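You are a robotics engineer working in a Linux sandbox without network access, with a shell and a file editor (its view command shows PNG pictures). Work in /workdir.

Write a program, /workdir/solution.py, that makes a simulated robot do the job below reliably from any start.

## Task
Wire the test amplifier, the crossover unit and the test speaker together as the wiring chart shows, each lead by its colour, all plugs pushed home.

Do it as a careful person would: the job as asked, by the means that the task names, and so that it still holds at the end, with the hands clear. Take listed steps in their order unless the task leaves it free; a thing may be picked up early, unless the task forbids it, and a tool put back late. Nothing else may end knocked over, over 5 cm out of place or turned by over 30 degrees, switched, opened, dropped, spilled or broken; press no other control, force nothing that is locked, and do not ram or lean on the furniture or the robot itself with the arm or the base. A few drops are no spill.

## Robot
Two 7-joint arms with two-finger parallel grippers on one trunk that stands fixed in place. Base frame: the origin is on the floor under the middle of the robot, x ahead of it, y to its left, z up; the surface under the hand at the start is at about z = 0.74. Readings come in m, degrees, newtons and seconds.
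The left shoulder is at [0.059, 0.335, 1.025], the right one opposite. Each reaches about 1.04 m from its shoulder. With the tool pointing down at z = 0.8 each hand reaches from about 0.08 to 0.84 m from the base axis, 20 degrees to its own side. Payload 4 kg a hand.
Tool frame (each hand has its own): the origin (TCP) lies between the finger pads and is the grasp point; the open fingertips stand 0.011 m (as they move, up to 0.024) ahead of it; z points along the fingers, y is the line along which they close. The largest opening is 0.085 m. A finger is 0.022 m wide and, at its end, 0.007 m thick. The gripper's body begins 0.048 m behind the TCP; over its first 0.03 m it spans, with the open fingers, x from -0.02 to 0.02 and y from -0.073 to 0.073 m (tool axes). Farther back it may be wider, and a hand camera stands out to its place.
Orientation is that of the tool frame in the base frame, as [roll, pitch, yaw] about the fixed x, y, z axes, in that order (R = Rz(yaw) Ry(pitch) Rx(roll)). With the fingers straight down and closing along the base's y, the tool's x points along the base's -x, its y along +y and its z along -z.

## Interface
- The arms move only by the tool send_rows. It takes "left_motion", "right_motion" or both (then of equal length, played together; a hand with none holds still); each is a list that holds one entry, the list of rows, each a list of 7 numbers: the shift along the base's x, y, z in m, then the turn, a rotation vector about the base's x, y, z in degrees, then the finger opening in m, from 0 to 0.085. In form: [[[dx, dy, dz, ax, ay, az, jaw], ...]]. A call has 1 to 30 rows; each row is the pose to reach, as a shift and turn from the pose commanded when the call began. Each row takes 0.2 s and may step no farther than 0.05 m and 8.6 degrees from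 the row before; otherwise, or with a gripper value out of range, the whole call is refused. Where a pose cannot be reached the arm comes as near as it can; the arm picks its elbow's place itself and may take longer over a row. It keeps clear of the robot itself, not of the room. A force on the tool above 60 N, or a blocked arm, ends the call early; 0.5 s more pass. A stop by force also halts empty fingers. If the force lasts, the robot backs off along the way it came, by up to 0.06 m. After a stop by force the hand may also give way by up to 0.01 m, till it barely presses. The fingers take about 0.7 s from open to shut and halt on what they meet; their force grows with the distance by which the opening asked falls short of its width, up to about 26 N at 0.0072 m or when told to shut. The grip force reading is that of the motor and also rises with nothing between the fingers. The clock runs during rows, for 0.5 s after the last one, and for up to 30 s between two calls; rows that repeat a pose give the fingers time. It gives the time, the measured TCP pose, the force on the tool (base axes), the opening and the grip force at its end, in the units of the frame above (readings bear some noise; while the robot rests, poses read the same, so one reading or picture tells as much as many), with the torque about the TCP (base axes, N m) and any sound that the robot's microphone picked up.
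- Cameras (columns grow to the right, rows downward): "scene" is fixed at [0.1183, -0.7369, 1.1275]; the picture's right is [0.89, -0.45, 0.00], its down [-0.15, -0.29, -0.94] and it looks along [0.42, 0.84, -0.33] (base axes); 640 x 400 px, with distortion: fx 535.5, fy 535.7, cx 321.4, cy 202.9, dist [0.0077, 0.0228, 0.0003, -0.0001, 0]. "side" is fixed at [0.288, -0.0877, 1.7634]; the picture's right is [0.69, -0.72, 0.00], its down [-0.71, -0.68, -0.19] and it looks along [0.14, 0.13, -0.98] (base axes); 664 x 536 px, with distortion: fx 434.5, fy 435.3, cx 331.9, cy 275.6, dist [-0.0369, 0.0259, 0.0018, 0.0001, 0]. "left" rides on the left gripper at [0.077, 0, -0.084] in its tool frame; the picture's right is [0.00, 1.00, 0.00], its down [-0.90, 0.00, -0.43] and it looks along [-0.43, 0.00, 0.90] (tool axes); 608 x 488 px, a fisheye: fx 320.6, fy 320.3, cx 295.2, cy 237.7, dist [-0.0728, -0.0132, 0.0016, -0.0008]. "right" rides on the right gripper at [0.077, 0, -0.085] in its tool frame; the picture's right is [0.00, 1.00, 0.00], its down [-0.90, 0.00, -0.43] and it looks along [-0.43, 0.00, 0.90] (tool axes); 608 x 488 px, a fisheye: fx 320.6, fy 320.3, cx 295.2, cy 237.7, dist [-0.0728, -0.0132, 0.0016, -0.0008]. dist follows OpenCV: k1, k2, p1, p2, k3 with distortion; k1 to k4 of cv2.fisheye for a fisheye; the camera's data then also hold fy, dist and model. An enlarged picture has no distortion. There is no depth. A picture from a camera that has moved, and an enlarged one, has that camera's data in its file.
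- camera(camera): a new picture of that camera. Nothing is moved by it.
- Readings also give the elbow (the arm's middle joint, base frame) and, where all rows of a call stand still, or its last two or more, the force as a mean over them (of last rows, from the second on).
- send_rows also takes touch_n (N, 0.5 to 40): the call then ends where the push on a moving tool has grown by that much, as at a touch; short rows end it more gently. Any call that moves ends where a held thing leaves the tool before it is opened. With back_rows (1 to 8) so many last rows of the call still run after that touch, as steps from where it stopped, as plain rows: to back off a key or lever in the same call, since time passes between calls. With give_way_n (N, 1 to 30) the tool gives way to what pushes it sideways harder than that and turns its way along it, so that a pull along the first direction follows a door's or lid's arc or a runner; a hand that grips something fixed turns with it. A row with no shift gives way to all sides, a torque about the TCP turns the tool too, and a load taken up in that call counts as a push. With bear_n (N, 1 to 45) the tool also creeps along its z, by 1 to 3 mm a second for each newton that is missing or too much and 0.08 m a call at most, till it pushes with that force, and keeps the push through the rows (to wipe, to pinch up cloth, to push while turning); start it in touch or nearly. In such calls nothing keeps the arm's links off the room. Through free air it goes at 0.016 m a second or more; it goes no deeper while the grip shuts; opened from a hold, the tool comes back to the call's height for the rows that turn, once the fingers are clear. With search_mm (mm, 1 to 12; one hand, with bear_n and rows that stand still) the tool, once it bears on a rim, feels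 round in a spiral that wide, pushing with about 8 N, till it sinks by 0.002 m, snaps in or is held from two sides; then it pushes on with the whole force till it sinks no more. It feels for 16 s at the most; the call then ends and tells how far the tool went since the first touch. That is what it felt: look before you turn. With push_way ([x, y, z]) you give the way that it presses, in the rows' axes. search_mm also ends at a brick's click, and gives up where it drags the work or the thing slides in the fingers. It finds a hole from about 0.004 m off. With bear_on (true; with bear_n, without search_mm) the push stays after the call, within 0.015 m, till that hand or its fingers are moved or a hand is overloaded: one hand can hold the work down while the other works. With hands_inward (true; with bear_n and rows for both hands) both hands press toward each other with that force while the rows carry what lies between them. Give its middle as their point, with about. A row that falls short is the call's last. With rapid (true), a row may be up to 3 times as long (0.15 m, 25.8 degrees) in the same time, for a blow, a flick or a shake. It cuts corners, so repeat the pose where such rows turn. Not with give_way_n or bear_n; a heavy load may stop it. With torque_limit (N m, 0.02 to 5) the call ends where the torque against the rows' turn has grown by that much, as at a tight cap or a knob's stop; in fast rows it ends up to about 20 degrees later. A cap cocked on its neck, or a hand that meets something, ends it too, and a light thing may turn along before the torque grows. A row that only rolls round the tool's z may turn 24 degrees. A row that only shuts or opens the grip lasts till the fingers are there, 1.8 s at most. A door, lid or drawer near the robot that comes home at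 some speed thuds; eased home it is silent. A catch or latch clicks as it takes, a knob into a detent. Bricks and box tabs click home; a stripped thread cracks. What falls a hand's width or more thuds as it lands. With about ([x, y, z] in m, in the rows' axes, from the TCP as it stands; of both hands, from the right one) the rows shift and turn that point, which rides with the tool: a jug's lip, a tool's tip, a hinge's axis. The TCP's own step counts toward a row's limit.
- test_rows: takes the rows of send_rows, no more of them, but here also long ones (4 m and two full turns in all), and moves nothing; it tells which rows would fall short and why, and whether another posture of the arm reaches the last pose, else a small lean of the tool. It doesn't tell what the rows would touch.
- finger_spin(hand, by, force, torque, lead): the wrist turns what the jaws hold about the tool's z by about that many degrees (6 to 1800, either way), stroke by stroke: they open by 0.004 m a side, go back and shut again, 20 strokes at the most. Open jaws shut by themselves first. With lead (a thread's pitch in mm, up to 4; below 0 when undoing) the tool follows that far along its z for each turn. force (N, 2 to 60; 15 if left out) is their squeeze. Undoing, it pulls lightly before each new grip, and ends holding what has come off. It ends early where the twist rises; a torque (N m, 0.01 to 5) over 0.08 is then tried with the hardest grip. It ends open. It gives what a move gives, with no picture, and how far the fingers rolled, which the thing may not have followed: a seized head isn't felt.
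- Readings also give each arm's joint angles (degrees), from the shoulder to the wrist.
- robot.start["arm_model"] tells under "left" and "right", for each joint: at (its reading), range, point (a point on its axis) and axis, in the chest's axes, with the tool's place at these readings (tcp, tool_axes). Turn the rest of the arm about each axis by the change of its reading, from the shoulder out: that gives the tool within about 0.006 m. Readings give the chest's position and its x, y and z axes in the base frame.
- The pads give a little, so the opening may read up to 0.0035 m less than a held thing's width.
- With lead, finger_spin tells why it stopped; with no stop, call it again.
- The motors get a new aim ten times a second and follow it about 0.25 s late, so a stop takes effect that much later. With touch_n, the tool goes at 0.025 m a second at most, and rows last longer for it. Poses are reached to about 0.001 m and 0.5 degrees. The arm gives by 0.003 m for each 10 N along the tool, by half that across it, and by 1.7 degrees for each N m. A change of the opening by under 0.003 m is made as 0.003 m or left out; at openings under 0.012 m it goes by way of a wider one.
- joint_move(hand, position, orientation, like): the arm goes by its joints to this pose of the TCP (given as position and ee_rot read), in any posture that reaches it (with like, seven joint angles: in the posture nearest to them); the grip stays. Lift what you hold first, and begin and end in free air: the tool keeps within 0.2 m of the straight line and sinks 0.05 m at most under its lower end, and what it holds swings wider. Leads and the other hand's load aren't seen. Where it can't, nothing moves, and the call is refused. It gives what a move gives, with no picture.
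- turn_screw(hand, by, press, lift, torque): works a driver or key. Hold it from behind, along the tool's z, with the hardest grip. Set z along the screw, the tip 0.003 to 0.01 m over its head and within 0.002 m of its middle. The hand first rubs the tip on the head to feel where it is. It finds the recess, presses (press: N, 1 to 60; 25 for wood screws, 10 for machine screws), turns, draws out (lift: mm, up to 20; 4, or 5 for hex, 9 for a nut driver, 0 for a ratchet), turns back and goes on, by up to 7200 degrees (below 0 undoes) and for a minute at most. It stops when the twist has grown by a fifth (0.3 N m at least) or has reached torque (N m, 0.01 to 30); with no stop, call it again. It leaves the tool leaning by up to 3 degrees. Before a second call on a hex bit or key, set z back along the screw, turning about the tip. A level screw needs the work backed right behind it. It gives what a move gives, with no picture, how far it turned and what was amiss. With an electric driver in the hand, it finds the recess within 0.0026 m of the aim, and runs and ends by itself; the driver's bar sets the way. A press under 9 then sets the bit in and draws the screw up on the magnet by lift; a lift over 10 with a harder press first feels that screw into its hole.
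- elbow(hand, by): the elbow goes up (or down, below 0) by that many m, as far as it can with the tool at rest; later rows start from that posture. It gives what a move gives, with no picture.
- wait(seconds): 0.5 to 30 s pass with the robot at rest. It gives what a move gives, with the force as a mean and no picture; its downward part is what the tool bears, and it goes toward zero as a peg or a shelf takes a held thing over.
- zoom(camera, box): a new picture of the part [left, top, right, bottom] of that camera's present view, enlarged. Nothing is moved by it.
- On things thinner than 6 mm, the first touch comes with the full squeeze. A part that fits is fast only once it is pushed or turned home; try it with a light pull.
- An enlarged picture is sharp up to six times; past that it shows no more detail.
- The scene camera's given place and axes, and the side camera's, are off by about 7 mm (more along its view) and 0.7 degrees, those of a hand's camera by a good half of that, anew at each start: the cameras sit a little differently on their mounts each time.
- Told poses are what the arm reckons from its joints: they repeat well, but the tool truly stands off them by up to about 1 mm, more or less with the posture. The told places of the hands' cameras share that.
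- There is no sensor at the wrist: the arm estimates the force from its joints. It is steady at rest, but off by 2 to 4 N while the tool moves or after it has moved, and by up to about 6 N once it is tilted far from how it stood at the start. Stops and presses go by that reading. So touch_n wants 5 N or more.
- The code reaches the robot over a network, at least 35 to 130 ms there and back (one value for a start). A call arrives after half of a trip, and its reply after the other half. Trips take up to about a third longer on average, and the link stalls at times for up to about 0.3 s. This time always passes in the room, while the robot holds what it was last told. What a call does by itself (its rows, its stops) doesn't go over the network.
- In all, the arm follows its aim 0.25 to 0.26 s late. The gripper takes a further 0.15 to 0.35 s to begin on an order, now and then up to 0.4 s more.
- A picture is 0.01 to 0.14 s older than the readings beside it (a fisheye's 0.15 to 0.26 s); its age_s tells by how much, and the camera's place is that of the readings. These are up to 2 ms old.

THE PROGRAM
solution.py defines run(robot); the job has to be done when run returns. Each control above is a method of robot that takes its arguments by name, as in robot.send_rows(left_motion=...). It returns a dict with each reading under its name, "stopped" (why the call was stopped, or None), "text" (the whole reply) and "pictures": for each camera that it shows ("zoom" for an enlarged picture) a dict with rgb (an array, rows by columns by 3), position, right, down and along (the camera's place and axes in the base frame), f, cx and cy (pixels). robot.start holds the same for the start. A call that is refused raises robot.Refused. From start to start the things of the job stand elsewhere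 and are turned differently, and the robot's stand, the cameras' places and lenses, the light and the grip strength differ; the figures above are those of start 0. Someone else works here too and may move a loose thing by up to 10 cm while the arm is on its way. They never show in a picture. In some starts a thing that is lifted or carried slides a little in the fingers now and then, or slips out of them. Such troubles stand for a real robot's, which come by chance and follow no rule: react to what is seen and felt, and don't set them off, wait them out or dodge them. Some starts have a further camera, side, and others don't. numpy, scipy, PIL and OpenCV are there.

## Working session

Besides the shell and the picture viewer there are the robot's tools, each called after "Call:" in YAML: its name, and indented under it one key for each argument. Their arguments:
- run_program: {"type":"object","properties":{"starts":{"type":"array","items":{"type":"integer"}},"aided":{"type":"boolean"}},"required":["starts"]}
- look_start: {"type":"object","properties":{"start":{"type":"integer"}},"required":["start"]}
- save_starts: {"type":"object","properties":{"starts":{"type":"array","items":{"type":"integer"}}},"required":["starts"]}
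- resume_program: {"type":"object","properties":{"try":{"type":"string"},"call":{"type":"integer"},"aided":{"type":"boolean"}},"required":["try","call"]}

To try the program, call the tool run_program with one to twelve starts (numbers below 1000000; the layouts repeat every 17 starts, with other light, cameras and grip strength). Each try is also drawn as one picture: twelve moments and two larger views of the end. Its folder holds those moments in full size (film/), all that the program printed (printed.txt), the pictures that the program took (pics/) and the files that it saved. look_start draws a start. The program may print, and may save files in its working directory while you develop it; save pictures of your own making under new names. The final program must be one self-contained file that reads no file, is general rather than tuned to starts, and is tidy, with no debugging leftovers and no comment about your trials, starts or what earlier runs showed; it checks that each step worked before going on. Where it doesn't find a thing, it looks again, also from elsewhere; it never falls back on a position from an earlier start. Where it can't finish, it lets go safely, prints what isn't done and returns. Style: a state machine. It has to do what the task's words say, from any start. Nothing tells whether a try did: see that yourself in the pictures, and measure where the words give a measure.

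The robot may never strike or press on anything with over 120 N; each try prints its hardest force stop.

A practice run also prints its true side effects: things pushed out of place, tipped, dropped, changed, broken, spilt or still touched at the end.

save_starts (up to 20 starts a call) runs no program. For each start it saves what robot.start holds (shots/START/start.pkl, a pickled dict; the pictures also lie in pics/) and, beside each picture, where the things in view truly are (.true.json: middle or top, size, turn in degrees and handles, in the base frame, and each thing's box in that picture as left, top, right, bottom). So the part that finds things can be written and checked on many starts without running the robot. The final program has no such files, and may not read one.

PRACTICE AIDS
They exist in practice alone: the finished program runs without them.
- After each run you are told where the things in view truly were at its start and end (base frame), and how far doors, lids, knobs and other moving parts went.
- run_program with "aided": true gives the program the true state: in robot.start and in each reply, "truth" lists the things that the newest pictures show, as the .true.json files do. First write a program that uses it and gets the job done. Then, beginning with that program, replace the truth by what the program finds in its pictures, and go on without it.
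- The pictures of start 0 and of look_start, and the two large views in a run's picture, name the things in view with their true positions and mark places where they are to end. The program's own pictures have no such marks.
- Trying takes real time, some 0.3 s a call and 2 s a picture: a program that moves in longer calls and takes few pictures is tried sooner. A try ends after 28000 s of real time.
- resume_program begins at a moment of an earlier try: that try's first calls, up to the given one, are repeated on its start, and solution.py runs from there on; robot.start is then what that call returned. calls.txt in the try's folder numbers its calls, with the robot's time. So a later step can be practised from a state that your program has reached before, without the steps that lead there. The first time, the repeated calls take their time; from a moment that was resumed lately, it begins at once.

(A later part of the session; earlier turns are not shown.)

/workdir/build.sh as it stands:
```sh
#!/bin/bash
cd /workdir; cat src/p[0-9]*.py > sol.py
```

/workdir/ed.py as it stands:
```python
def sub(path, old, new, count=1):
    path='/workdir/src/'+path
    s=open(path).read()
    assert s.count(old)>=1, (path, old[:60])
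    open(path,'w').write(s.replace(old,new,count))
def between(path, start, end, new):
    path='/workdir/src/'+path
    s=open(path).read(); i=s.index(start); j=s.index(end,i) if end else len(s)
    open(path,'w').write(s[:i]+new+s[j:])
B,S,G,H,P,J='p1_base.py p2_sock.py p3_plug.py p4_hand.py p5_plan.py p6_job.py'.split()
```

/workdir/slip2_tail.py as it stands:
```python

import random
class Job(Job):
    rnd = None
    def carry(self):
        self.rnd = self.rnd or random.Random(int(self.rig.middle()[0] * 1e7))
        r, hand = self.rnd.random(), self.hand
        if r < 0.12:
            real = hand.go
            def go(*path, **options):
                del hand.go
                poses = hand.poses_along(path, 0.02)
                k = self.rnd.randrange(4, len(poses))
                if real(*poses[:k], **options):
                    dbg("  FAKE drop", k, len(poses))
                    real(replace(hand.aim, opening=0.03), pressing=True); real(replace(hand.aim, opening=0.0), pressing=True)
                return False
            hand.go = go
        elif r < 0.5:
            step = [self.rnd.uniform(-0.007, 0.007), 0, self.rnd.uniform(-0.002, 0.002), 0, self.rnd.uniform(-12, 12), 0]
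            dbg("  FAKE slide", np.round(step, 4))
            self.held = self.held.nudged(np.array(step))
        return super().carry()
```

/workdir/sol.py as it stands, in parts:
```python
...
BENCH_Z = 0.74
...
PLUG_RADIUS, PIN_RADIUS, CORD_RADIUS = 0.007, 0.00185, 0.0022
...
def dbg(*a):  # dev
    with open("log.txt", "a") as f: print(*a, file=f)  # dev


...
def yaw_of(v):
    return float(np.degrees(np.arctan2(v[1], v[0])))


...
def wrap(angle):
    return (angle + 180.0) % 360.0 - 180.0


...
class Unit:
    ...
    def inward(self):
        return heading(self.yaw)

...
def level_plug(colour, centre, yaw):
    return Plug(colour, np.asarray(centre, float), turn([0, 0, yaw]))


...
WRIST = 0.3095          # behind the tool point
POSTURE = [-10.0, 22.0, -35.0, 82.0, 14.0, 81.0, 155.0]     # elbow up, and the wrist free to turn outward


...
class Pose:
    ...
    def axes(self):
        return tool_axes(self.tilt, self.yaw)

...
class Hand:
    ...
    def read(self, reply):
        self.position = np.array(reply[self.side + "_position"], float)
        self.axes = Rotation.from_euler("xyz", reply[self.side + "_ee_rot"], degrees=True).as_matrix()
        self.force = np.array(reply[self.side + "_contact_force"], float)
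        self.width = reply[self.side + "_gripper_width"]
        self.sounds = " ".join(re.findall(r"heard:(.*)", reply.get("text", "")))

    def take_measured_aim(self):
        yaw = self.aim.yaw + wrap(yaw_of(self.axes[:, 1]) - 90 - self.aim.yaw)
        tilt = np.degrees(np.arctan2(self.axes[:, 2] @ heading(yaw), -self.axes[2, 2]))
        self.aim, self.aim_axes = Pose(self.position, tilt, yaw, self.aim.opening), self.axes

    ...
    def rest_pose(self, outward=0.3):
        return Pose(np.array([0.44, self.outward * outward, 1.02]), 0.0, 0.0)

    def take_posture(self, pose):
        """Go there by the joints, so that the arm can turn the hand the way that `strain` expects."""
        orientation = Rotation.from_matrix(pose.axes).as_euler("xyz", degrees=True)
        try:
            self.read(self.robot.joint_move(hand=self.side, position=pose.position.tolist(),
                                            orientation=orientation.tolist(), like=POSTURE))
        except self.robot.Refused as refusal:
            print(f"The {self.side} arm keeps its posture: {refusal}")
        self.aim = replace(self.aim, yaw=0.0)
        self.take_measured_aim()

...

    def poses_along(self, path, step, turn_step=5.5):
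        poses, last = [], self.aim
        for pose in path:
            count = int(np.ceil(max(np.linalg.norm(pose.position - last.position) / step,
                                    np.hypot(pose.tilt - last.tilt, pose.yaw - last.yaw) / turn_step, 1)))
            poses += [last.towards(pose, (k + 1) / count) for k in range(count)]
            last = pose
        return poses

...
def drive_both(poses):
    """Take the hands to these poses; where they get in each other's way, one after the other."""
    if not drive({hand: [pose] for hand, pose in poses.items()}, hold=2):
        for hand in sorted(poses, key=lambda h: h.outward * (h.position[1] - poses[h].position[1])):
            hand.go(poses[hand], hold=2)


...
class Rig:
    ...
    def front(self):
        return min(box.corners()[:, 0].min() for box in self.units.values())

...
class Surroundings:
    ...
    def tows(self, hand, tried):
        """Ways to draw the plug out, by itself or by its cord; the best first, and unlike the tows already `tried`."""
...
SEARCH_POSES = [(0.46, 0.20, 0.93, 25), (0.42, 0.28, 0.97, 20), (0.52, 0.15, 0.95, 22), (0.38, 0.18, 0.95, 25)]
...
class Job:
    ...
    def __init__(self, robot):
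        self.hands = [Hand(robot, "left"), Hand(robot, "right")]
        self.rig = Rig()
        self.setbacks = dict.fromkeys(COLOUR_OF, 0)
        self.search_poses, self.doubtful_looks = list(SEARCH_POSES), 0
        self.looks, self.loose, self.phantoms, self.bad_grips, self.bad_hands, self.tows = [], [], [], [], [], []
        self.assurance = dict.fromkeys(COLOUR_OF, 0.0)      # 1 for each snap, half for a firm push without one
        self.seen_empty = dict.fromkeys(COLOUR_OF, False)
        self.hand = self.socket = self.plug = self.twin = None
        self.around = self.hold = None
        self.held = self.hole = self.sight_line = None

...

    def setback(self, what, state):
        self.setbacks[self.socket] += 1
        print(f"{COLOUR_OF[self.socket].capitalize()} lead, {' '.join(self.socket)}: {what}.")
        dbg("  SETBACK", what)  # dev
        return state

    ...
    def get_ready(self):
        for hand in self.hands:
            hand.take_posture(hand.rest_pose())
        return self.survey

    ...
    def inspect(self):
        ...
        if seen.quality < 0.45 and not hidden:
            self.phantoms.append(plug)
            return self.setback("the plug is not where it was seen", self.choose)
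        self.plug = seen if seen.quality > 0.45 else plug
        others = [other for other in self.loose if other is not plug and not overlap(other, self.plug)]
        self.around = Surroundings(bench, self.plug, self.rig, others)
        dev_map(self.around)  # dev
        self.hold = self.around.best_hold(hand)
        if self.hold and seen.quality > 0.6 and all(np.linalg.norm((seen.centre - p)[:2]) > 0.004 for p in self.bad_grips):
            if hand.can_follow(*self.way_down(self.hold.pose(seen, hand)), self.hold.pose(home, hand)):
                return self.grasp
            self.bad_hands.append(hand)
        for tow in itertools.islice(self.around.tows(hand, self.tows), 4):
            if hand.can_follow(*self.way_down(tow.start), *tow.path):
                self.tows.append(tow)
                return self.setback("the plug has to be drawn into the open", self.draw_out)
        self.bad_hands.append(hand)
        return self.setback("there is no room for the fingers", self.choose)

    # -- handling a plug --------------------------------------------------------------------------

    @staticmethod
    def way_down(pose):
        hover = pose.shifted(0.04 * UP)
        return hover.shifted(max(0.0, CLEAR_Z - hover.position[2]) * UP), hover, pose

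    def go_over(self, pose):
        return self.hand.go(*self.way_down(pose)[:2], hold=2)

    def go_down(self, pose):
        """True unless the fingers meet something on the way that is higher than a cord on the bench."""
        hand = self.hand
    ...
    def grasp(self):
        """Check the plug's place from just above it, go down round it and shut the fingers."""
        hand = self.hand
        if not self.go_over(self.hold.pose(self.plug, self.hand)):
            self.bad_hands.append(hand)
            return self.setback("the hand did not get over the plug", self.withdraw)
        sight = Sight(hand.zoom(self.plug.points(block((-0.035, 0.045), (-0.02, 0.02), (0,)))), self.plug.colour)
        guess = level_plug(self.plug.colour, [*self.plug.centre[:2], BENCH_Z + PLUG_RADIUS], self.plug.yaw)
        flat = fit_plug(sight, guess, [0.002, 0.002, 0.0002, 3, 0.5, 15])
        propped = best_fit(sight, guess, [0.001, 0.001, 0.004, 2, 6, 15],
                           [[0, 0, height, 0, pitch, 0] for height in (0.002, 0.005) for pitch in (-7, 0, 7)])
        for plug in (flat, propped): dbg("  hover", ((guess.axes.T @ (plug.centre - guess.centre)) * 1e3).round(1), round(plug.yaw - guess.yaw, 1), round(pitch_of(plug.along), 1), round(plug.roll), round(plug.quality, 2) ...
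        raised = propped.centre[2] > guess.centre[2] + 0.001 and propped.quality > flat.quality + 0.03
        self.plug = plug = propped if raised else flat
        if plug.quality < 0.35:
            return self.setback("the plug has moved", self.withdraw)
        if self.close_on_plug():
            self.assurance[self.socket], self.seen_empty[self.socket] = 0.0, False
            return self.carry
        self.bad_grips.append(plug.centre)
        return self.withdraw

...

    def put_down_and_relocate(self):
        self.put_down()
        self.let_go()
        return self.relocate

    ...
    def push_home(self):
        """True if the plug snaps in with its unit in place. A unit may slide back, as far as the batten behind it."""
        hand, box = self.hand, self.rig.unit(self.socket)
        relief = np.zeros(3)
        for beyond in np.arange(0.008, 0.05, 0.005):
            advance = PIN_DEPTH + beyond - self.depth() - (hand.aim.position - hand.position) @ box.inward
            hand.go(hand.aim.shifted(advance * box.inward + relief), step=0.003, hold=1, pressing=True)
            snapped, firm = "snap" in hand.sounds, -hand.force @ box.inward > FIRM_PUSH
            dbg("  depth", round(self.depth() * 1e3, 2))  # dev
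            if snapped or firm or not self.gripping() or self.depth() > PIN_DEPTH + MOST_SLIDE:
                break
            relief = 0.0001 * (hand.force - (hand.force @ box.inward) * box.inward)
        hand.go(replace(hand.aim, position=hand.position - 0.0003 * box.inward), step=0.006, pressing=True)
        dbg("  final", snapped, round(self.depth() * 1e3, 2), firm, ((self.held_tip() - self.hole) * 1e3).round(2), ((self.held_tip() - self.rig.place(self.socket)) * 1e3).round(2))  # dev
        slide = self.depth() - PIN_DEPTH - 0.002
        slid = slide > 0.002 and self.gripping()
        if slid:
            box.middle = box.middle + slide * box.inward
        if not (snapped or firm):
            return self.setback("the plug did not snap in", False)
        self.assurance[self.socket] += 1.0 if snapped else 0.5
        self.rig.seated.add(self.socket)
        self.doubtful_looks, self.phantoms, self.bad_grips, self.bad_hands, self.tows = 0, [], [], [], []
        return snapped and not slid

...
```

Call:
run_program:
  starts: [96]

```text
start 96: the program ran to its end; ended at 89 s after 195 calls; force stops 0; side effects: none; picture: runs/024_start96/film.png
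truly, at the start (base frame, m): black lead middle [0.49, 0.206, 0.746]; black plug middle [0.617, 0.231, 0.747], turned -86.0 degrees; black plug middle [0.608, 0.212, 0.747], turned -79.0 degrees; red lead middle [0.447, 0.361, 0.743]; red plug middle [0.574, 0.353, 0.747], turned -104.0 degrees; red plug middle [0.562, 0.307, 0.747], turned -104.0 degrees; blue lead middle [0.438, -0.127, 0.743]; blue plug middle [0.556, -0.081, 0.747], turned -80.0 degrees; blue plug middle [0.565, -0.128, 0.747], turned -80.0 degrees; green lead middle [0.502, 0.177, 0.744]; green plug middle [0.622, 0.138, 0.747], turned -120.0 degrees; green plug middle [0.601, 0.098, 0.747], turned -119.0 degrees; yellow lead middle [0.465, 0.008, 0.743]; yellow plug middle [0.59, 0.024, 0.747], turned -93.0 degrees; yellow plug middle [0.587, -0.024, 0.747], turned -93.0 degrees
truly, at the end (base frame, m): black lead middle [0.49, 0.206, 0.746]; black plug middle [0.617, 0.231, 0.747], turned -86.0 degrees; black plug middle [0.608, 0.212, 0.747], turned -79.0 degrees; red lead middle [0.447, 0.361, 0.743]; red plug middle [0.574, 0.353, 0.747], turned -104.0 degrees; red plug middle [0.562, 0.307, 0.747], turned -104.0 degrees; blue lead middle [0.438, -0.127, 0.743]; blue plug middle [0.556, -0.081, 0.747], turned -80.0 degrees; blue plug middle [0.565, -0.128, 0.747], turned -80.0 degrees; green lead middle [0.502, 0.177, 0.744]; green plug middle [0.622, 0.138, 0.747], turned -120.0 degrees; green plug middle [0.601, 0.098, 0.747], turned -119.0 degrees; yellow lead middle [0.465, 0.008, 0.743]; yellow plug middle [0.59, 0.024, 0.747], turned -93.0 degrees; yellow plug middle [0.587, -0.024, 0.747], turned -93.0 degrees; black thumb nut middle [0.45, -0.38, 0.748], turned 90.0 degrees
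[-10.0, 22.0, -35.0, 82.0, 14.0, 81.0, 155.0] 11.8 [-22.8, 14.8, -34.6, 97.3, 9.0, 70.8, 166.2] [-23.5, 15.1, -35.3, 97.0, 9.1, 71.0, 166.1] [0.153, 0.376, 1.4328] [0.4395 0.2997 1.0198] -0.10034906709094571
0.62 0.3    j67   j67   j67    j7    ok    ok    ok    ok    ok    ok    ok   j67
0.62 0.1    j67   j67    j7    ok    ok    ok    ok    ok    ok    ok    ok    j7
0.45 0.25    j67   j67   j67    ok    ok    ok    ok    ok    ok    ok    ok   j67
0.45 0.0    j67   j67    ok    ok    ok    ok    ok    ok    ok    ok    ok   j67
0.55 -0.1    j67    j7    j7    ok    ok    ok    ok    ok    ok     x   j46    j7
[-25, 30, -55, 82, -150, -81, -25] 48.9 [-38.8, 20.9, -58.8, 96.8, -161.6, -73.1, -23.6] [-39.0, 20.8, -59.2, 97.0, -161.2, -72.9, -23.9] [0.1679, 0.427, 1.4199] [0.4407 0.3002 1.0202] -0.19982546698616943
0.62 0.3     ok    ok    ok    ok    ok    ok    ok    ok    ok    ok    ok    ok
0.62 0.1     ok    ok    ok    ok    ok    ok    ok    ok    ok    ok    ok    ok
0.45 0.25     ok    ok    ok    ok    ok    ok    ok    ok    ok    ok    ok    ok
0.45 0.0     ok    ok    ok    ok    ok    ok    ok    ok    ok    ok   j57   j57
0.55 -0.1     ok    ok    ok    ok    ok    ok    ok    ok    ok   j46   j57   j57
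The left arm keeps its posture: it found no way there; nothing moved
[15, 22, 10, 82, 160, -81, 0] 80.1 [-38.8, 20.9, -58.8, 96.8, -161.6, -73.1, -23.6] [25.0, 11.8, 25.4, 99.2, 174.6, -70.0, 1.4] [0.1679, 0.427, 1.4199] [0.4407 0.3002 1.0202] -0.19982546698616943
0.62 0.3     ok    ok    ok    ok    ok    ok    ok    ok    ok    ok    ok    ok
0.62 0.1     ok    ok    ok    ok    ok    ok    ok    ok    ok    ok    ok    ok
0.45 0.25     ok    ok    ok    ok    ok    ok    ok    ok    ok    ok    ok    ok
0.45 0.0     ok    ok    ok    ok    ok    ok    ok    ok    ok    ok   j57   j57
0.55 -0.1     ok    ok    ok    ok    ok    ok    ok    ok    ok   j46   j57   j57
```

```bash
cd /workdir && python3 - <<'EOF'
from ed import *
sub(H,'''POSTURE = [-10.0, 22.0, -35.0, 82.0, 14.0, 81.0, 155.0]     # elbow up, and the wrist free to turn outward
''','''# Joint angles with the elbow up: the wrist free to turn outward; and the wrist turned over, free to turn inward.
POSTURES = ([-10.0, 22.0, -35.0, 82.0, 14.0, 81.0, 155.0], [-25.0, 30.0, -55.0, 82.0, -150.0, -81.0, -25.0])
''')
sub(H,'''        self.sounds = " ".join''','''        self.turned_over = reply[self.side + "_joint angles"][5] < 0
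        self.sounds = " ".join''')
between(H,'    def take_posture(','    def poses_along(','''    def take_posture(self, turned_over):
        """Go to the rest pose by the joints."""
        pose = self.rest_pose()
        orientation = Rotation.from_matrix(pose.axes).as_euler("xyz", degrees=True)
        try:
            self.read(self.robot.joint_move(hand=self.side, position=pose.position.tolist(),
                                            orientation=orientation.tolist(), like=POSTURES[turned_over]))
        except self.robot.Refused as refusal:
            print(f"The {self.side} arm keeps its posture: {refusal}")
        self.aim = replace(self.aim, yaw=0.0)
        self.take_measured_aim()

    def strain(self, pose):
        """How far a pose lies outside the arm's easy range; zero inside it."""
        arm = pose.position - WRIST * pose.axes[:, 2] - self.shoulder
        length, least_yaw = np.linalg.norm(arm), 0.6 * self.outward * yaw_of(arm) - 30
        twist = 0.0 if self.turned_over else np.clip((least_yaw - self.outward * pose.yaw) / 100, 0.0, 0.25)
        return 10 * max(0.0, length - 0.705, 0.27 - length) + twist

    def facing(self, yaw):
        """The same heading, as the wrist gets there most easily."""
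        middle = self.outward * (-30 if self.turned_over else 40)
        return middle + wrap(yaw - middle)

    def shortfall(self, *path):
        """Why the arm cannot follow this path; empty if it can."""
        rows = self.rows(self.poses_along(path, step=0.3, turn_step=45))
        text = self.robot.test_rows(**{self.side + "_motion": [rows]})["text"]
        if "fall short" in text: dbg("  unreachable", self.side, path[0].position.round(3), round(path[0].yaw), text)  # dev
        return text if "fall short" in text else ""

''')
sub(J,'''            hand.take_posture(hand.rest_pose())
''','''            hand.take_posture(turned_over=False)
''')
between(J,'''        if self.hold and seen.quality > 0.6''','''    # -- handling a plug''','''        if self.hold and seen.quality > 0.6 and all(np.linalg.norm((seen.centre - p)[:2]) > 0.004 for p in self.bad_grips):
            way_down = self.way_down(self.hold.pose(seen, hand))
            shortfall = hand.shortfall(*way_down, self.hold.pose(home, hand))
            if re.search("[57] at its end", shortfall) and hand not in self.turned_wrists:
                return self.turn_wrist_over
            if not shortfall or (hand.outward * seen.centre[1] > 0.05 and not hand.shortfall(*way_down)):
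                self.errand = self.pass_over if shortfall else self.carry
                return self.grasp
            self.bad_hands.append(hand)
        for tow in itertools.islice(self.around.tows(hand, self.tows), 4):
            if not hand.shortfall(*self.way_down(tow.start), *tow.path):
                self.tows.append(tow)
                return self.setback("the plug has to be drawn into the open", self.draw_out)
        self.bad_hands.append(hand)
        return self.setback("there is no room for the fingers", self.choose)

    def turn_wrist_over(self):
        drive_both({hand: hand.rest_pose(0.3 if hand is self.hand else 0.4) for hand in self.hands})
        self.hand.take_posture(not self.hand.turned_over)
        self.turned_wrists.append(self.hand)
        return self.choose

''')
sub(J,'''            return self.carry
        self.bad_grips''','''            return self.errand
        self.bad_grips''')
sub(J,'''    def put_down_and_relocate(self):''','''    def pass_over(self):
        """The socket is beyond this hand's reach: lay the plug down midway between the arms."""
        self.plug = level_plug(self.plug.colour, [self.rig.front() - 0.13, 0.0, BENCH_Z + PLUG_RADIUS], 0.0)
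        return self.setback("the plug is passed to the other hand", self.put_down)

    def put_down_and_relocate(self):''')
sub(J,'''        self.search_poses, self.doubtful_looks = list(SEARCH_POSES), 0
        self.looks, self.loose, self.phantoms, self.bad_grips, self.bad_hands, self.tows = [], [], [], [], [], []
''','''        self.search_poses, self.looks, self.loose = list(SEARCH_POSES), [], []
        self.forget_attempts()
''')
sub(J,'''        self.around = self.hold = None
''','''        self.around = self.hold = self.errand = None
''')
sub(J,'''    def setback(self, what, state):''','''    def forget_attempts(self):
        """Clear what has been tried in vain since a plug last went home."""
        self.doubtful_looks = 0
        self.phantoms, self.bad_grips, self.bad_hands, self.turned_wrists, self.tows = [], [], [], [], []

    def setback(self, what, state):''')
sub(J,'''        self.doubtful_looks, self.phantoms, self.bad_grips, self.bad_hands, self.tows = 0, [], [], [], []
''','''        self.forget_attempts()
''')
EOF
./build.sh; grep -n "can_follow" sol.py; grep -n "joint_move\|send_rows" runs/023_start96/calls.txt | sed -n 1,3p; grep -n "" runs/023_start96/log.txt | grep -m3 -A6 "FAKE drop" | cut -c1-160 | head -12; grep -n "STATE choose" -A1 runs/023_start96/log.txt | grep " go left" | awk '{print NR, $(NF)}' | tr '\n' ';' | cut -c1-400
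```

```text
1:1 7.2 s joint_move
2:2 10.6 s joint_move
3:3 12.8 s send_rows
383:  FAKE drop 12 28
384:   go right [0.5595 0.0136 0.8312] 15.1 -28.1 0.03 err [-0.7  0.4 -1. ] F [-0.4  1.4  1.2] w 0.0297 t 349.4  
385:   go right [0.5595 0.0136 0.8312] 15.1 -28.1 0.0 err [-0.7  0.4 -1.1] F [-0.5  1.4  1.2] w 0.0 t 350.8  
386:  SETBACK the plug slipped out of the fingers
387:STATE withdraw ('speaker', 'COM')
388:   go right [0.5595 0.0136 0.8312] 15.1 -28.1 0.024 err [-0.7  0.4 -1.1] F [-0.4  1.4  1. ] w 0.0239 t 352.2  
389:   go right [0.556  0.0155 0.89  ] 15.1 -28.1 0.024 err [-0.8  0.7 -0.3] F [-1.6 -0.5  0.7] w 0.0239 t 355.2  
--
497:  FAKE drop 5 19
498:   go left [0.5604 0.3576 0.8315] 14.7 -14.4 0.03 err [-0.7  0.1 -0.5] F [ 0.2 -0.6 -2.3] w 0.0297 t 467.7   thud
499:   go left [0.5604 0.3576 0.8315] 14.7 -14.4 0.0 err [-0.7  0.  -0.5] F [ 0.1 -0.5 -2.3] w 0.0 t 468.9  
500:  SETBACK the plug slipped out of the fingers
1 30.6;2 60.2;3 103.8;4 141.7;5 183.3;6 217.4;7 245.2;8 287.7;9 323.3;10 357.8;11 387.8;12 417.2;13 451.4;14 476.1;15 518.3;16 560.0;17 596.0;18 626.6;19 655.9;20 691.3;21 726.5;22 775.3;23 827.8;24 865.2;25 895.0;26 921.6;27 960.4;28 988.1;29 1020.0;30 1057.9;31 1087.2;32 1121.0;33 1132.8;34 1161.8;35 1192.3;36 1228.8;37 1256.1;38 1283.8;39 1311.8;40 1339.4;41 1350.3;42 1376.1;43 1386.9;44 1416.7
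```

```bash
cd /workdir && cat sol.py slip2_tail.py > solution.py && python3 -c "import solution"
```

```text
(no output)
```

Call:
run_program:
  starts: [96,113]

```text
start 96: the program ran to its end; ended at 624 s after 319 calls; force stops 0; side effects: none; picture: runs/025_start96/film.png
truly, at the start (base frame, m): black lead middle [0.49, 0.206, 0.746]; black plug middle [0.617, 0.231, 0.747], turned -86.0 degrees; black plug middle [0.608, 0.212, 0.747], turned -79.0 degrees; red lead middle [0.447, 0.361, 0.743]; red plug middle [0.574, 0.353, 0.747], turned -104.0 degrees; red plug middle [0.562, 0.307, 0.747], turned -104.0 degrees; blue lead middle [0.438, -0.127, 0.743]; blue plug middle [0.556, -0.081, 0.747], turned -80.0 degrees; blue plug middle [0.565, -0.128, 0.747], turned -80.0 degrees; green lead middle [0.502, 0.177, 0.744]; green plug middle [0.622, 0.138, 0.747], turned -120.0 degrees; green plug middle [0.601, 0.098, 0.747], turned -119.0 degrees; yellow lead middle [0.465, 0.008, 0.743]; yellow plug middle [0.59, 0.024, 0.747], turned -93.0 degrees; yellow plug middle [0.587, -0.024, 0.747], turned -93.0 degrees
truly, at the end (base frame, m): black lead middle [0.619, 0.165, 0.776]; black plug middle [0.676, 0.301, 0.782], turned -89.0 degrees; black plug middle [0.699, 0.169, 0.782], turned -90.0 degrees; red lead middle [0.569, 0.279, 0.763]; red plug middle [0.676, 0.355, 0.782], turned -90.0 degrees; red plug middle [0.699, 0.217, 0.782], turned -90.0 degrees; blue lead middle [0.591, -0.012, 0.765]; blue plug middle [0.699, 0.109, 0.782], turned -90.0 degrees; blue plug middle [0.699, -0.13, 0.782], turned -90.0 degrees; green lead middle [0.628, -0.025, 0.777]; green plug middle [0.699, 0.061, 0.782], turned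 91.0 degrees; green plug middle [0.699, -0.185, 0.782], turned 89.0 degrees; yellow lead middle [0.578, -0.03, 0.76]; yellow plug middle [0.699, 0.013, 0.782], turned -90.0 degrees; yellow plug middle [0.699, -0.075, 0.782], turned -90.0 degrees; black thumb nut middle [0.45, -0.38, 0.748], turned 90.0 degrees
Black lead, crossover IN-: the plug has to be drawn into the open.
Blue lead, crossover LOW: the plug slipped out of the fingers.
Green lead, speaker COM: the plug slipped out of the fingers.
Green lead, crossover COM: the plug has to be drawn into the open.
Green lead, crossover COM: the plug slipped out of the fingers.
All ten plugs are home.

start 113: the program ran to its end; ended at 523 s after 256 calls; force stops 0; side effects: none; picture: runs/025_start113/film.png
truly, at the start (base frame, m): black lead middle [0.49, 0.206, 0.746]; black plug middle [0.617, 0.231, 0.747], turned -86.0 degrees; black plug middle [0.608, 0.212, 0.747], turned -79.0 degrees; red lead middle [0.447, 0.361, 0.743]; red plug middle [0.574, 0.354, 0.747], turned -104.0 degrees; red plug middle [0.562, 0.307, 0.747], turned -104.0 degrees; blue lead middle [0.438, -0.127, 0.743]; blue plug middle [0.556, -0.081, 0.747], turned -80.0 degrees; blue plug middle [0.565, -0.128, 0.747], turned -80.0 degrees; green lead middle [0.502, 0.177, 0.744]; green plug middle [0.622, 0.138, 0.747], turned -120.0 degrees; green plug middle [0.601, 0.098, 0.747], turned -119.0 degrees; yellow lead middle [0.465, 0.008, 0.743]; yellow plug middle [0.59, 0.024, 0.747], turned -93.0 degrees; yellow plug middle [0.587, -0.023, 0.747], turned -93.0 degrees; test amplifier middle [0.762, 0.344, 0.777], turned -90.0 degrees
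truly, at the end (base frame, m): black lead middle [0.654, 0.157, 0.782]; black plug middle [0.675, 0.301, 0.782], turned -89.0 degrees; black plug middle [0.699, 0.169, 0.782], turned -90.0 degrees; red lead middle [0.568, 0.278, 0.762]; red plug middle [0.675, 0.355, 0.782], turned -90.0 degrees; red plug middle [0.699, 0.217, 0.782], turned -90.0 degrees; blue lead middle [0.591, -0.012, 0.765]; blue plug middle [0.699, 0.109, 0.782], turned -90.0 degrees; blue plug middle [0.699, -0.13, 0.782], turned -90.0 degrees; green lead middle [0.593, -0.055, 0.766]; green plug middle [0.699, 0.061, 0.782], turned -91.0 degrees; green plug middle [0.699, -0.185, 0.782], turned -90.0 degrees; yellow lead middle [0.578, -0.036, 0.76]; yellow plug middle [0.699, 0.013, 0.782], turned -90.0 degrees; yellow plug middle [0.699, -0.075, 0.782], turned -90.0 degrees; black thumb nut middle [0.45, -0.38, 0.748], turned 90.0 degrees
Black lead, crossover IN-: the plug has to be drawn into the open.
Yellow lead, crossover HIGH: the plug slipped out of the fingers.
All ten plugs are home.
```

```bash
cd /workdir && ls && cat build.sh && wc -l src/* && grep -c turn_wrist_over runs/025_*/log.txt; grep -c pass_over runs/025_*/log.txt
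```

```text
ba0.py
build.sh
cal1.py
cam.py
drop_tail.py
dv.py
ed.py
ex1.py
ex2.py
ex3.py
ex4.py
ex5.py
ex6.py
ex7.py
ex8.py
ex_edge.py
ex_edge2.py
ex_flip.py
held2.npy
lib0.py
mont.py
pics
pushstat.py
rings.pkl
runs
shots
slip2_tail.py
slip_tail.py
sol.py
solution.py
src
src_v1
src_v2
src_v3
src_v4
src_v5
start0
stress_tail.py
summ.py
t1.py
t10.py
t2.py
t3.py
t4.py
t5.py
t6.py
t7.py
t8.py
t9.py
t_held.py
t_held2.py
t_survey.py
t_survey2.py
tr.py
view
#!/bin/bash
cd /workdir; cat src/p[0-9]*.py > sol.py
  178 src/p1_base.py
  192 src/p2_sock.py
  279 src/p3_plug.py
  192 src/p4_hand.py
  294 src/p5_plan.py
  550 src/p6_job.py
 1685 total
runs/025_start113/log.txt:0
runs/025_start96/log.txt:0
runs/025_start113/log.txt:0
runs/025_start96/log.txt:0
```

```bash
cd /workdir && cat src/p1_base.py src/p2_sock.py
```

```text
"""Wire the test amplifier, the crossover unit and the test speaker as the wiring chart shows.

The hand cameras find the units and the plugs. Each plug is picked from the bench, measured in the
fingers, aimed at its socket and pushed until it snaps home. Lengths are in metres, angles in degrees.
"""
import itertools
import re
from dataclasses import dataclass, replace

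import cv2
import numpy as np
from scipy import ndimage
from scipy.optimize import least_squares
from scipy.spatial import cKDTree
from scipy.spatial.transform import Rotation

# ---------------------------------------------------------------------------------------------------
# The equipment
# ---------------------------------------------------------------------------------------------------

CHART = {
    "red": (("amplifier", "PLUS"), ("crossover", "IN+")),
    "black": (("amplifier", "MINUS"), ("crossover", "IN-")),
    "blue": (("crossover", "LOW"), ("speaker", "WOOFER")),
    "green": (("crossover", "COM"), ("speaker", "COM")),
    "yellow": (("crossover", "HIGH"), ("speaker", "TWEETER")),
}

# Front panels: width, height, and how far each socket lies to the left of the panel's middle.
PANELS = {
    "crossover": (0.26, 0.076, {"IN+": 0.104, "IN-": 0.056, "LOW": -0.004, "COM": -0.052, "HIGH": -0.100}),
    "speaker": (0.23, 0.094, {"TWEETER": 0.075, "WOOFER": 0.020, "COM": -0.035}),
    "amplifier": (0.16, 0.076, {"PLUS": 0.014, "MINUS": -0.040}),
}
UNIT_DEPTH = 0.15
BENCH_Z = 0.74
SOCKET_Z = BENCH_Z + 0.042
RING_RADIUS, HOLE_RADIUS = 0.009, 0.0024

# A plug, along its axis from the middle of its grip towards the pin.
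PLUG_RADIUS, PIN_RADIUS, CORD_RADIUS = 0.007, 0.00185, 0.0022
PLUG_TAIL, PLUG_REAR, PLUG_FRONT, PLUG_TIP = -0.0248, -0.0149, 0.015, 0.0325
PIN_DEPTH = 0.0174      # of the pin's tip behind the panel, with the plug home
CORD_LENGTH = 0.39

UP = np.array([0.0, 0.0, 1.0])
def dbg(*a):  # dev
    with open("log.txt", "a") as f: print(*a, file=f)  # dev


def unit(v):
    return v / np.linalg.norm(v, axis=-1, keepdims=True)


def heading(yaw, pitch=0.0):
    yaw, pitch = np.radians([yaw, pitch])
    return np.array([np.cos(yaw) * np.cos(pitch), np.sin(yaw) * np.cos(pitch), np.sin(pitch)])


def yaw_of(v):
    return float(np.degrees(np.arctan2(v[1], v[0])))


def pitch_of(v):
    return float(np.degrees(np.arctan2(v[2], np.hypot(v[0], v[1]))))


def wrap(angle):
    return (angle + 180.0) % 360.0 - 180.0


def turn(rotvec):
    return Rotation.from_rotvec(rotvec, degrees=True).as_matrix()


def tool_axes(tilt, yaw):
    """Fingers down, leaning forward by `tilt` towards `yaw`; the hand's camera is behind them."""
    return turn([0, 0, yaw]) @ turn([0, -tilt, 0]) @ np.diag([-1.0, 1.0, -1.0])


def block(x, y, z):
    return np.array([[a, b, c] for a in x for b in y for c in z], float)


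def skin(corners):
    """Points on and in the convex block with these corners."""
    i, j = np.triu_indices(len(corners), 1)
    return (corners[i] + np.linspace(0, 1, 7)[:, None, None] * (corners[j] - corners[i])).reshape(-1, 3)


# ---------------------------------------------------------------------------------------------------
# Pictures
# ---------------------------------------------------------------------------------------------------

class View:
    """A picture with its camera model; `mount` corrects the camera's told place on the hand."""

    def __init__(self, picture, mount=np.zeros(6)):
        self.picture = picture
        self.rgb = picture["rgb"]
        u, _, vt = np.linalg.svd(np.array([picture["right"], picture["down"], picture["along"]], float).T)
        self.origin = np.array(picture["position"], float) + u @ vt @ mount[:3]
        self.axes = u @ vt @ turn(mount[3:])
        self.focal = np.array([picture["f"], picture.get("fy", picture["f"])], float)
        self.centre = np.array([picture["cx"], picture["cy"]], float)
        self.fisheye = picture["dist"] if picture.get("model") == "fisheye" else None

    def _stretch(self, angle):
        k, a2 = self.fisheye, angle * angle
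        return 1 + a2 * (k[0] + a2 * (k[1] + a2 * (k[2] + a2 * k[3])))

    def project(self, points):
        q = (np.asarray(points) - self.origin) @ self.axes
        if self.fisheye is None:
            return q[..., :2] / np.maximum(q[..., 2:], 1e-4) * self.focal + self.centre
        r = np.hypot(q[..., 0], q[..., 1]) + 1e-12
        angle = np.minimum(np.arctan2(r, q[..., 2]), 1.45)
        return q[..., :2] * (angle * self._stretch(angle) / r)[..., None] * self.focal + self.centre

    def ray(self, pixels):
        xy = (np.asarray(pixels, float) - self.centre) / self.focal
        if self.fisheye is not None:
            r = np.linalg.norm(xy, axis=-1, keepdims=True) + 1e-12
            angle = r
            for _ in range(12):
                angle = r / self._stretch(angle)
            xy = xy * np.tan(angle) / r
        return unit(np.concatenate([xy, np.ones_like(xy[..., :1])], -1)) @ self.axes.T

    def on_plane(self, pixels, point, normal):
        ray = self.ray(pixels)
        return self.origin + ray * (((point - self.origin) @ normal) / (ray @ normal))[..., None]

    def shows(self, points, margin=4):
        uv = self.project(points)
        size = np.array(self.rgb.shape[1::-1])
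        inside = np.all((uv > margin) & (uv < size - 1 - margin), axis=-1)
        if self.fisheye is not None:
            inside &= np.linalg.norm(uv - self.centre, axis=-1) < 0.49 * size[0] - margin
        return inside

    def sample(self, image, points):
        return sample(image, self.project(points))


def sample(image, pixels):
    uv = pixels.astype(np.float32)
    return cv2.remap(image, uv[..., 0], uv[..., 1], cv2.INTER_LINEAR, borderMode=cv2.BORDER_REPLICATE)


def disc(across):
    return cv2.getStructuringElement(cv2.MORPH_ELLIPSE, (across, across))


def log_colours(rgb):
    return np.log(rgb.astype(np.float32) + 12.0)


def goldness(logs):
    return (logs[..., 0] + logs[..., 1]) / 2 - logs[..., 2]


def softened(misses):
    """Residuals whose squares grow only slowly beyond 1, so that wrong matches count little."""
    return np.sign(misses) * np.sqrt(2 * np.log1p(misses ** 2 / 2))


def peak_offset(a, b, c):
    """Where the parabola through three neighbouring samples peaks, from the middle one."""
    bend = a - 2 * b + c
    return np.clip(0.5 * (a - c) / np.where(bend < -1e-9, bend, -np.inf), -0.5, 0.5)


def strongest(score):
    """Row and column of the largest value, to a fraction of a cell."""
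    r, c = np.array(np.unravel_index(np.argmax(score[1:-1, 1:-1]), np.array(score.shape) - 2)) + 1
    return r + peak_offset(*score[r - 1:r + 2, c]), c + peak_offset(*score[r, c - 1:c + 2])


# ---------------------------------------------------------------------------------------------------
# Units and their sockets
# ---------------------------------------------------------------------------------------------------

@dataclass
class Unit:
    name: str
    middle: np.ndarray      # of the front panel, at the sockets' height
    yaw: float              # the way in which plugs go in

    @property
    def inward(self):
        return heading(self.yaw)

    @property
    def left(self):
        return heading(self.yaw + 90)

    def socket(self, label):
        return self.middle + self.left * PANELS[self.name][2][label]

    def corners(self):
        width, height, _ = PANELS[self.name]
        local = block((0, UNIT_DEPTH), (-width / 2, width / 2), (BENCH_Z - SOCKET_Z, BENCH_Z - SOCKET_Z + height))
        return self.middle + local @ turn([0, 0, self.yaw]).T

    def distance(self, points):
        """From the unit's box; below zero inside it."""
        width, height, _ = PANELS[self.name]
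        d = np.asarray(points) - self.middle
        out = np.stack([np.abs(d @ self.inward - UNIT_DEPTH / 2) - UNIT_DEPTH / 2,
                        np.abs(d @ self.left) - width / 2,
                        d[..., 2] + SOCKET_Z - BENCH_Z - height], -1)
        return np.linalg.norm(np.maximum(out, 0), axis=-1) + np.minimum(out.max(-1), 0)


def ring_kernel(inner, outer, cell, half, sector=None):
    y, x = np.mgrid[-half:half + 1, -half:half + 1] * cell
    r = np.hypot(x, y)
    kernel = np.clip((outer - r) / cell + 0.5, 0, 1) * np.clip((r - inner) / cell + 0.5 + (inner == 0), 0, 1)
    if sector is not None:
        kernel *= np.cos(np.arctan2(y, x) - np.radians(sector)) > 0.7
    return (kernel / kernel.sum()).astype(np.float32)


def ring_score(logs, cell, sectors=(0, 90, 180, 270)):
    """Above 1 where an upright picture of a panel shows a gold ring round a dark hole."""
    half = int(0.013 / cell)
    gold, light = goldness(logs), logs[..., 0]
    hole = cv2.filter2D(light, -1, ring_kernel(0, 0.0015, cell, half))
    score = np.full(gold.shape, np.inf, np.float32)
    for sector in sectors:
        ring = ring_kernel(0.0042, 0.0078, cell, half, sector)
        rim = cv2.filter2D(gold, -1, ring - ring_kernel(0.0102, 0.0128, cell, half, sector))
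        score = np.minimum(score, np.minimum(rim / 0.08, (cv2.filter2D(light, -1, ring) - hole) / 0.12))
    return score


def panel_points(middle, left, half_width, half_height, cell):
    across = np.arange(-round(half_width / cell), round(half_width / cell) + 1) * cell
    down = np.arange(-round(half_height / cell), round(half_height / cell) + 1) * cell
    return middle - across[None, :, None] * left - down[:, None, None] * UP


def hole_centre(view, guess, left, reach):
    """The middle of the dark hole within `reach` of `guess`, on the panel through it, and its contrast."""
    cell, half = 0.0002, 22
    light = view.sample(view.rgb, panel_points(guess, left, reach + half * cell, reach + half * cell, cell))
    kernel = ring_kernel(HOLE_RADIUS, 0.0042, cell, half) - ring_kernel(0, HOLE_RADIUS, cell, half)
    light = light[..., :2].mean(-1, dtype=np.float32)
    score = cv2.filter2D(light, -1, kernel)[half:-half, half:-half]
    row, col = strongest(score)
    middle = (score.shape[0] - 1) / 2
    around = light[half + int(row) - 16:half + int(row) + 17, half + int(col) - 16:half + int(col) + 17]
    point = guess - (col - middle) * cell * left - (row - middle) * cell * UP
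    return point, float(score.max() / (np.percentile(around, 80) + 5))


def find_rings(view):
    """Pixels of the empty sockets in a picture, from a sweep of upright planes over the bench."""
    logs, cell, left = log_colours(view.rgb), 0.001, np.array([0.0, 1.0, 0.0])
    found = []
    for ahead in np.geomspace(0.08, 0.62, 42):
        points = panel_points(np.array([view.origin[0] + ahead, view.origin[1], SOCKET_Z]), left,
                              min(1.3 * np.hypot(ahead, view.origin[2] - SOCKET_Z), 0.5), 0.024, cell)
        score = ring_score(view.sample(logs, points), cell)
        peaks = (score > 1) & (score == ndimage.maximum_filter(score, 9)) & view.shows(points, 8)
        peaks[:13] = peaks[-13:] = False
        found += [(score[r, c], points[r, c]) for r, c in zip(*np.nonzero(peaks))]
    pixels = []
    for _, point in sorted(found, key=lambda f: -f[0]):
        pixel = view.project(hole_centre(view, point, left, 0.002)[0])
        if all(np.linalg.norm(pixel - p) > 4 for p in pixels):
            pixels.append(pixel)
    return np.array(pixels).reshape(-1, 2)


def match_units(points, tolerance=0.009):
    """Units, side by side, whose rows of sockets fit these points; the longest row is placed first."""
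    units, free = {}, np.asarray(points)[:, :2]
    for name, (width, _, offsets) in PANELS.items():
        offsets = np.array(list(offsets.values()))
        best = None
        for i, j in np.argwhere(free[:, None, 1] > free[None, :, 1] + 0.03):
            span = free[i] - free[j]
            left = unit(span)
            if left[1] < 0.8:
                continue
            for a, b in np.argwhere(np.abs(offsets[:, None] - offsets - np.linalg.norm(span)) < tolerance):
                middle = (free[i] + free[j] - (offsets[a] + offsets[b]) * left) / 2
                guess = Unit(name, np.append(middle, SOCKET_Z), yaw_of(left) - 90)
                if any(abs((guess.middle - u.middle) @ u.left) < (width + PANELS[u.name][0]) / 2 - 0.04
                       for u in units.values()):
                    continue
                gaps = np.linalg.norm(middle + offsets[:, None, None] * left - free, axis=-1)
                seen = (gaps.min(1) < tolerance).sum()
                apart = min([np.linalg.norm(guess.middle - u.middle) for u in units.values()], default=0)
                score = seen + np.clip(1 - gaps / tolerance, 0, 1).sum() * 0.2 - 2 * apart
                if seen >= min(len(offsets), 4) and (best is None or score > best[0]):
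                    best = score, guess, gaps.min(0) > 2 * tolerance
        if best:
            units[name], free = best[1], free[best[2]]
    return units


def label_rings(view, pixels, units, tolerance):
    """Which socket each ring of a picture is."""
    names = [(u.name, label) for u in units.values() for label in PANELS[u.name][2]]
    if not len(pixels):
        return []
    sockets = np.array([units[name].socket(label) for name, label in names])
    gaps = np.linalg.norm(view.on_plane(pixels, SOCKET_Z * UP, UP)[:, None] - sockets, axis=-1)
    return [(names[k], pixels[gaps[:, k].argmin()]) for k in range(len(names)) if gaps[:, k].min() < tolerance]


def adjust(units, sightings, hands):
    """Refine the units' places and the mounts of the hands' cameras together; returns the units.

    `sightings` holds (hand, picture, labelled rings).
    """
    spread = np.array([0.004] * 3 + [0.4] * 3)

    def unpack(x):
        shifts = x[6 * len(hands):].reshape(-1, 4)
        return ({box.name: Unit(box.name, box.middle + 0.001 * s[:3], box.yaw + s[3]) for box, s in zip(units.values(), shifts)},
                {hand: x[6 * i:6 * i + 6] * spread for i, hand in enumerate(hands)})

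    def residuals(x):
        new_units, mounts = unpack(x)
        misses = [View(picture, mounts[hand]).project([new_units[name].socket(label) for (name, label), _ in rings])
                  - [pixel for _, pixel in rings] for hand, picture, rings in sightings if rings]
        heights = [(box.middle[2] - SOCKET_Z) / 0.0007 for box in new_units.values()]
        return np.concatenate([0.6 * softened(np.vstack(misses).ravel()), x[:6 * len(hands)], heights])

    start = np.concatenate([hand.mount / spread for hand in hands] + [np.zeros(4 * len(units))])
    units, mounts = unpack(least_squares(residuals, start).x)
    for hand in hands:
        hand.mount = mounts[hand]
    dbg("  adjust", [len(s[2]) for s in sightings], [(m * [1e3, 1e3, 1e3, 1, 1, 1]).round(1) for m in mounts.values()], [(u.middle.round(4), round(float(u.yaw), 1)) for u in units.values()], [np.abs(View(p, h.mount).project([units[n].socket(l) for (n, l), _ in r]) - [q for _, q in r]).mean().round(2) for h, p, r in sightings if r])  # dev
    return units


def squared_up(view, box):
    """The unit, turned to fit the edges and the lines of print that run along its panel."""
    light = log_colours(view.rgb).mean(-1)
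    across, depths = np.linspace(-0.5, 0.5, 150) * PANELS[box.name][0], np.arange(-0.02, 0.03, 0.0003)

    def sharpness(guess):
        points = guess.middle + across[:, None, None] * guess.left + depths[:, None] * guess.inward
        steps = ndimage.gaussian_filter1d(view.sample(light, points), 1.5, axis=1, order=1)
        return np.sum(np.mean(steps * view.shows(points), axis=0) ** 2)

    return max((replace(box, yaw=box.yaw + swing) for swing in np.arange(-10, 10.1, 0.2)), key=sharpness)


def relocated(box, marks):
    """The unit, moved so that its sockets lie on the most marks; `marks` holds for each label where it may be.

    None unless two sockets at least agree.
    """
    best, best_score = None, 1.2
    for label, points in marks.items():
        for point, swing in itertools.product(points, range(-15, 16)):
            guess = replace(box, yaw=box.yaw + swing)
            guess.middle = box.middle + point - guess.socket(label)
            misses = np.array([min(own - guess.socket(other), key=np.linalg.norm) for other, own in marks.items() if len(own)])
            fits = np.clip(1 - np.sum(misses ** 2, axis=1) / 0.007 ** 2, 0, 1)
            score = fits.sum() - 4 * np.linalg.norm(guess.middle - box.middle) - abs(swing) / 60
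            if score > best_score:
                best, best_score = replace(guess, middle=guess.middle + fits @ misses / fits.sum()), score
    return best
```

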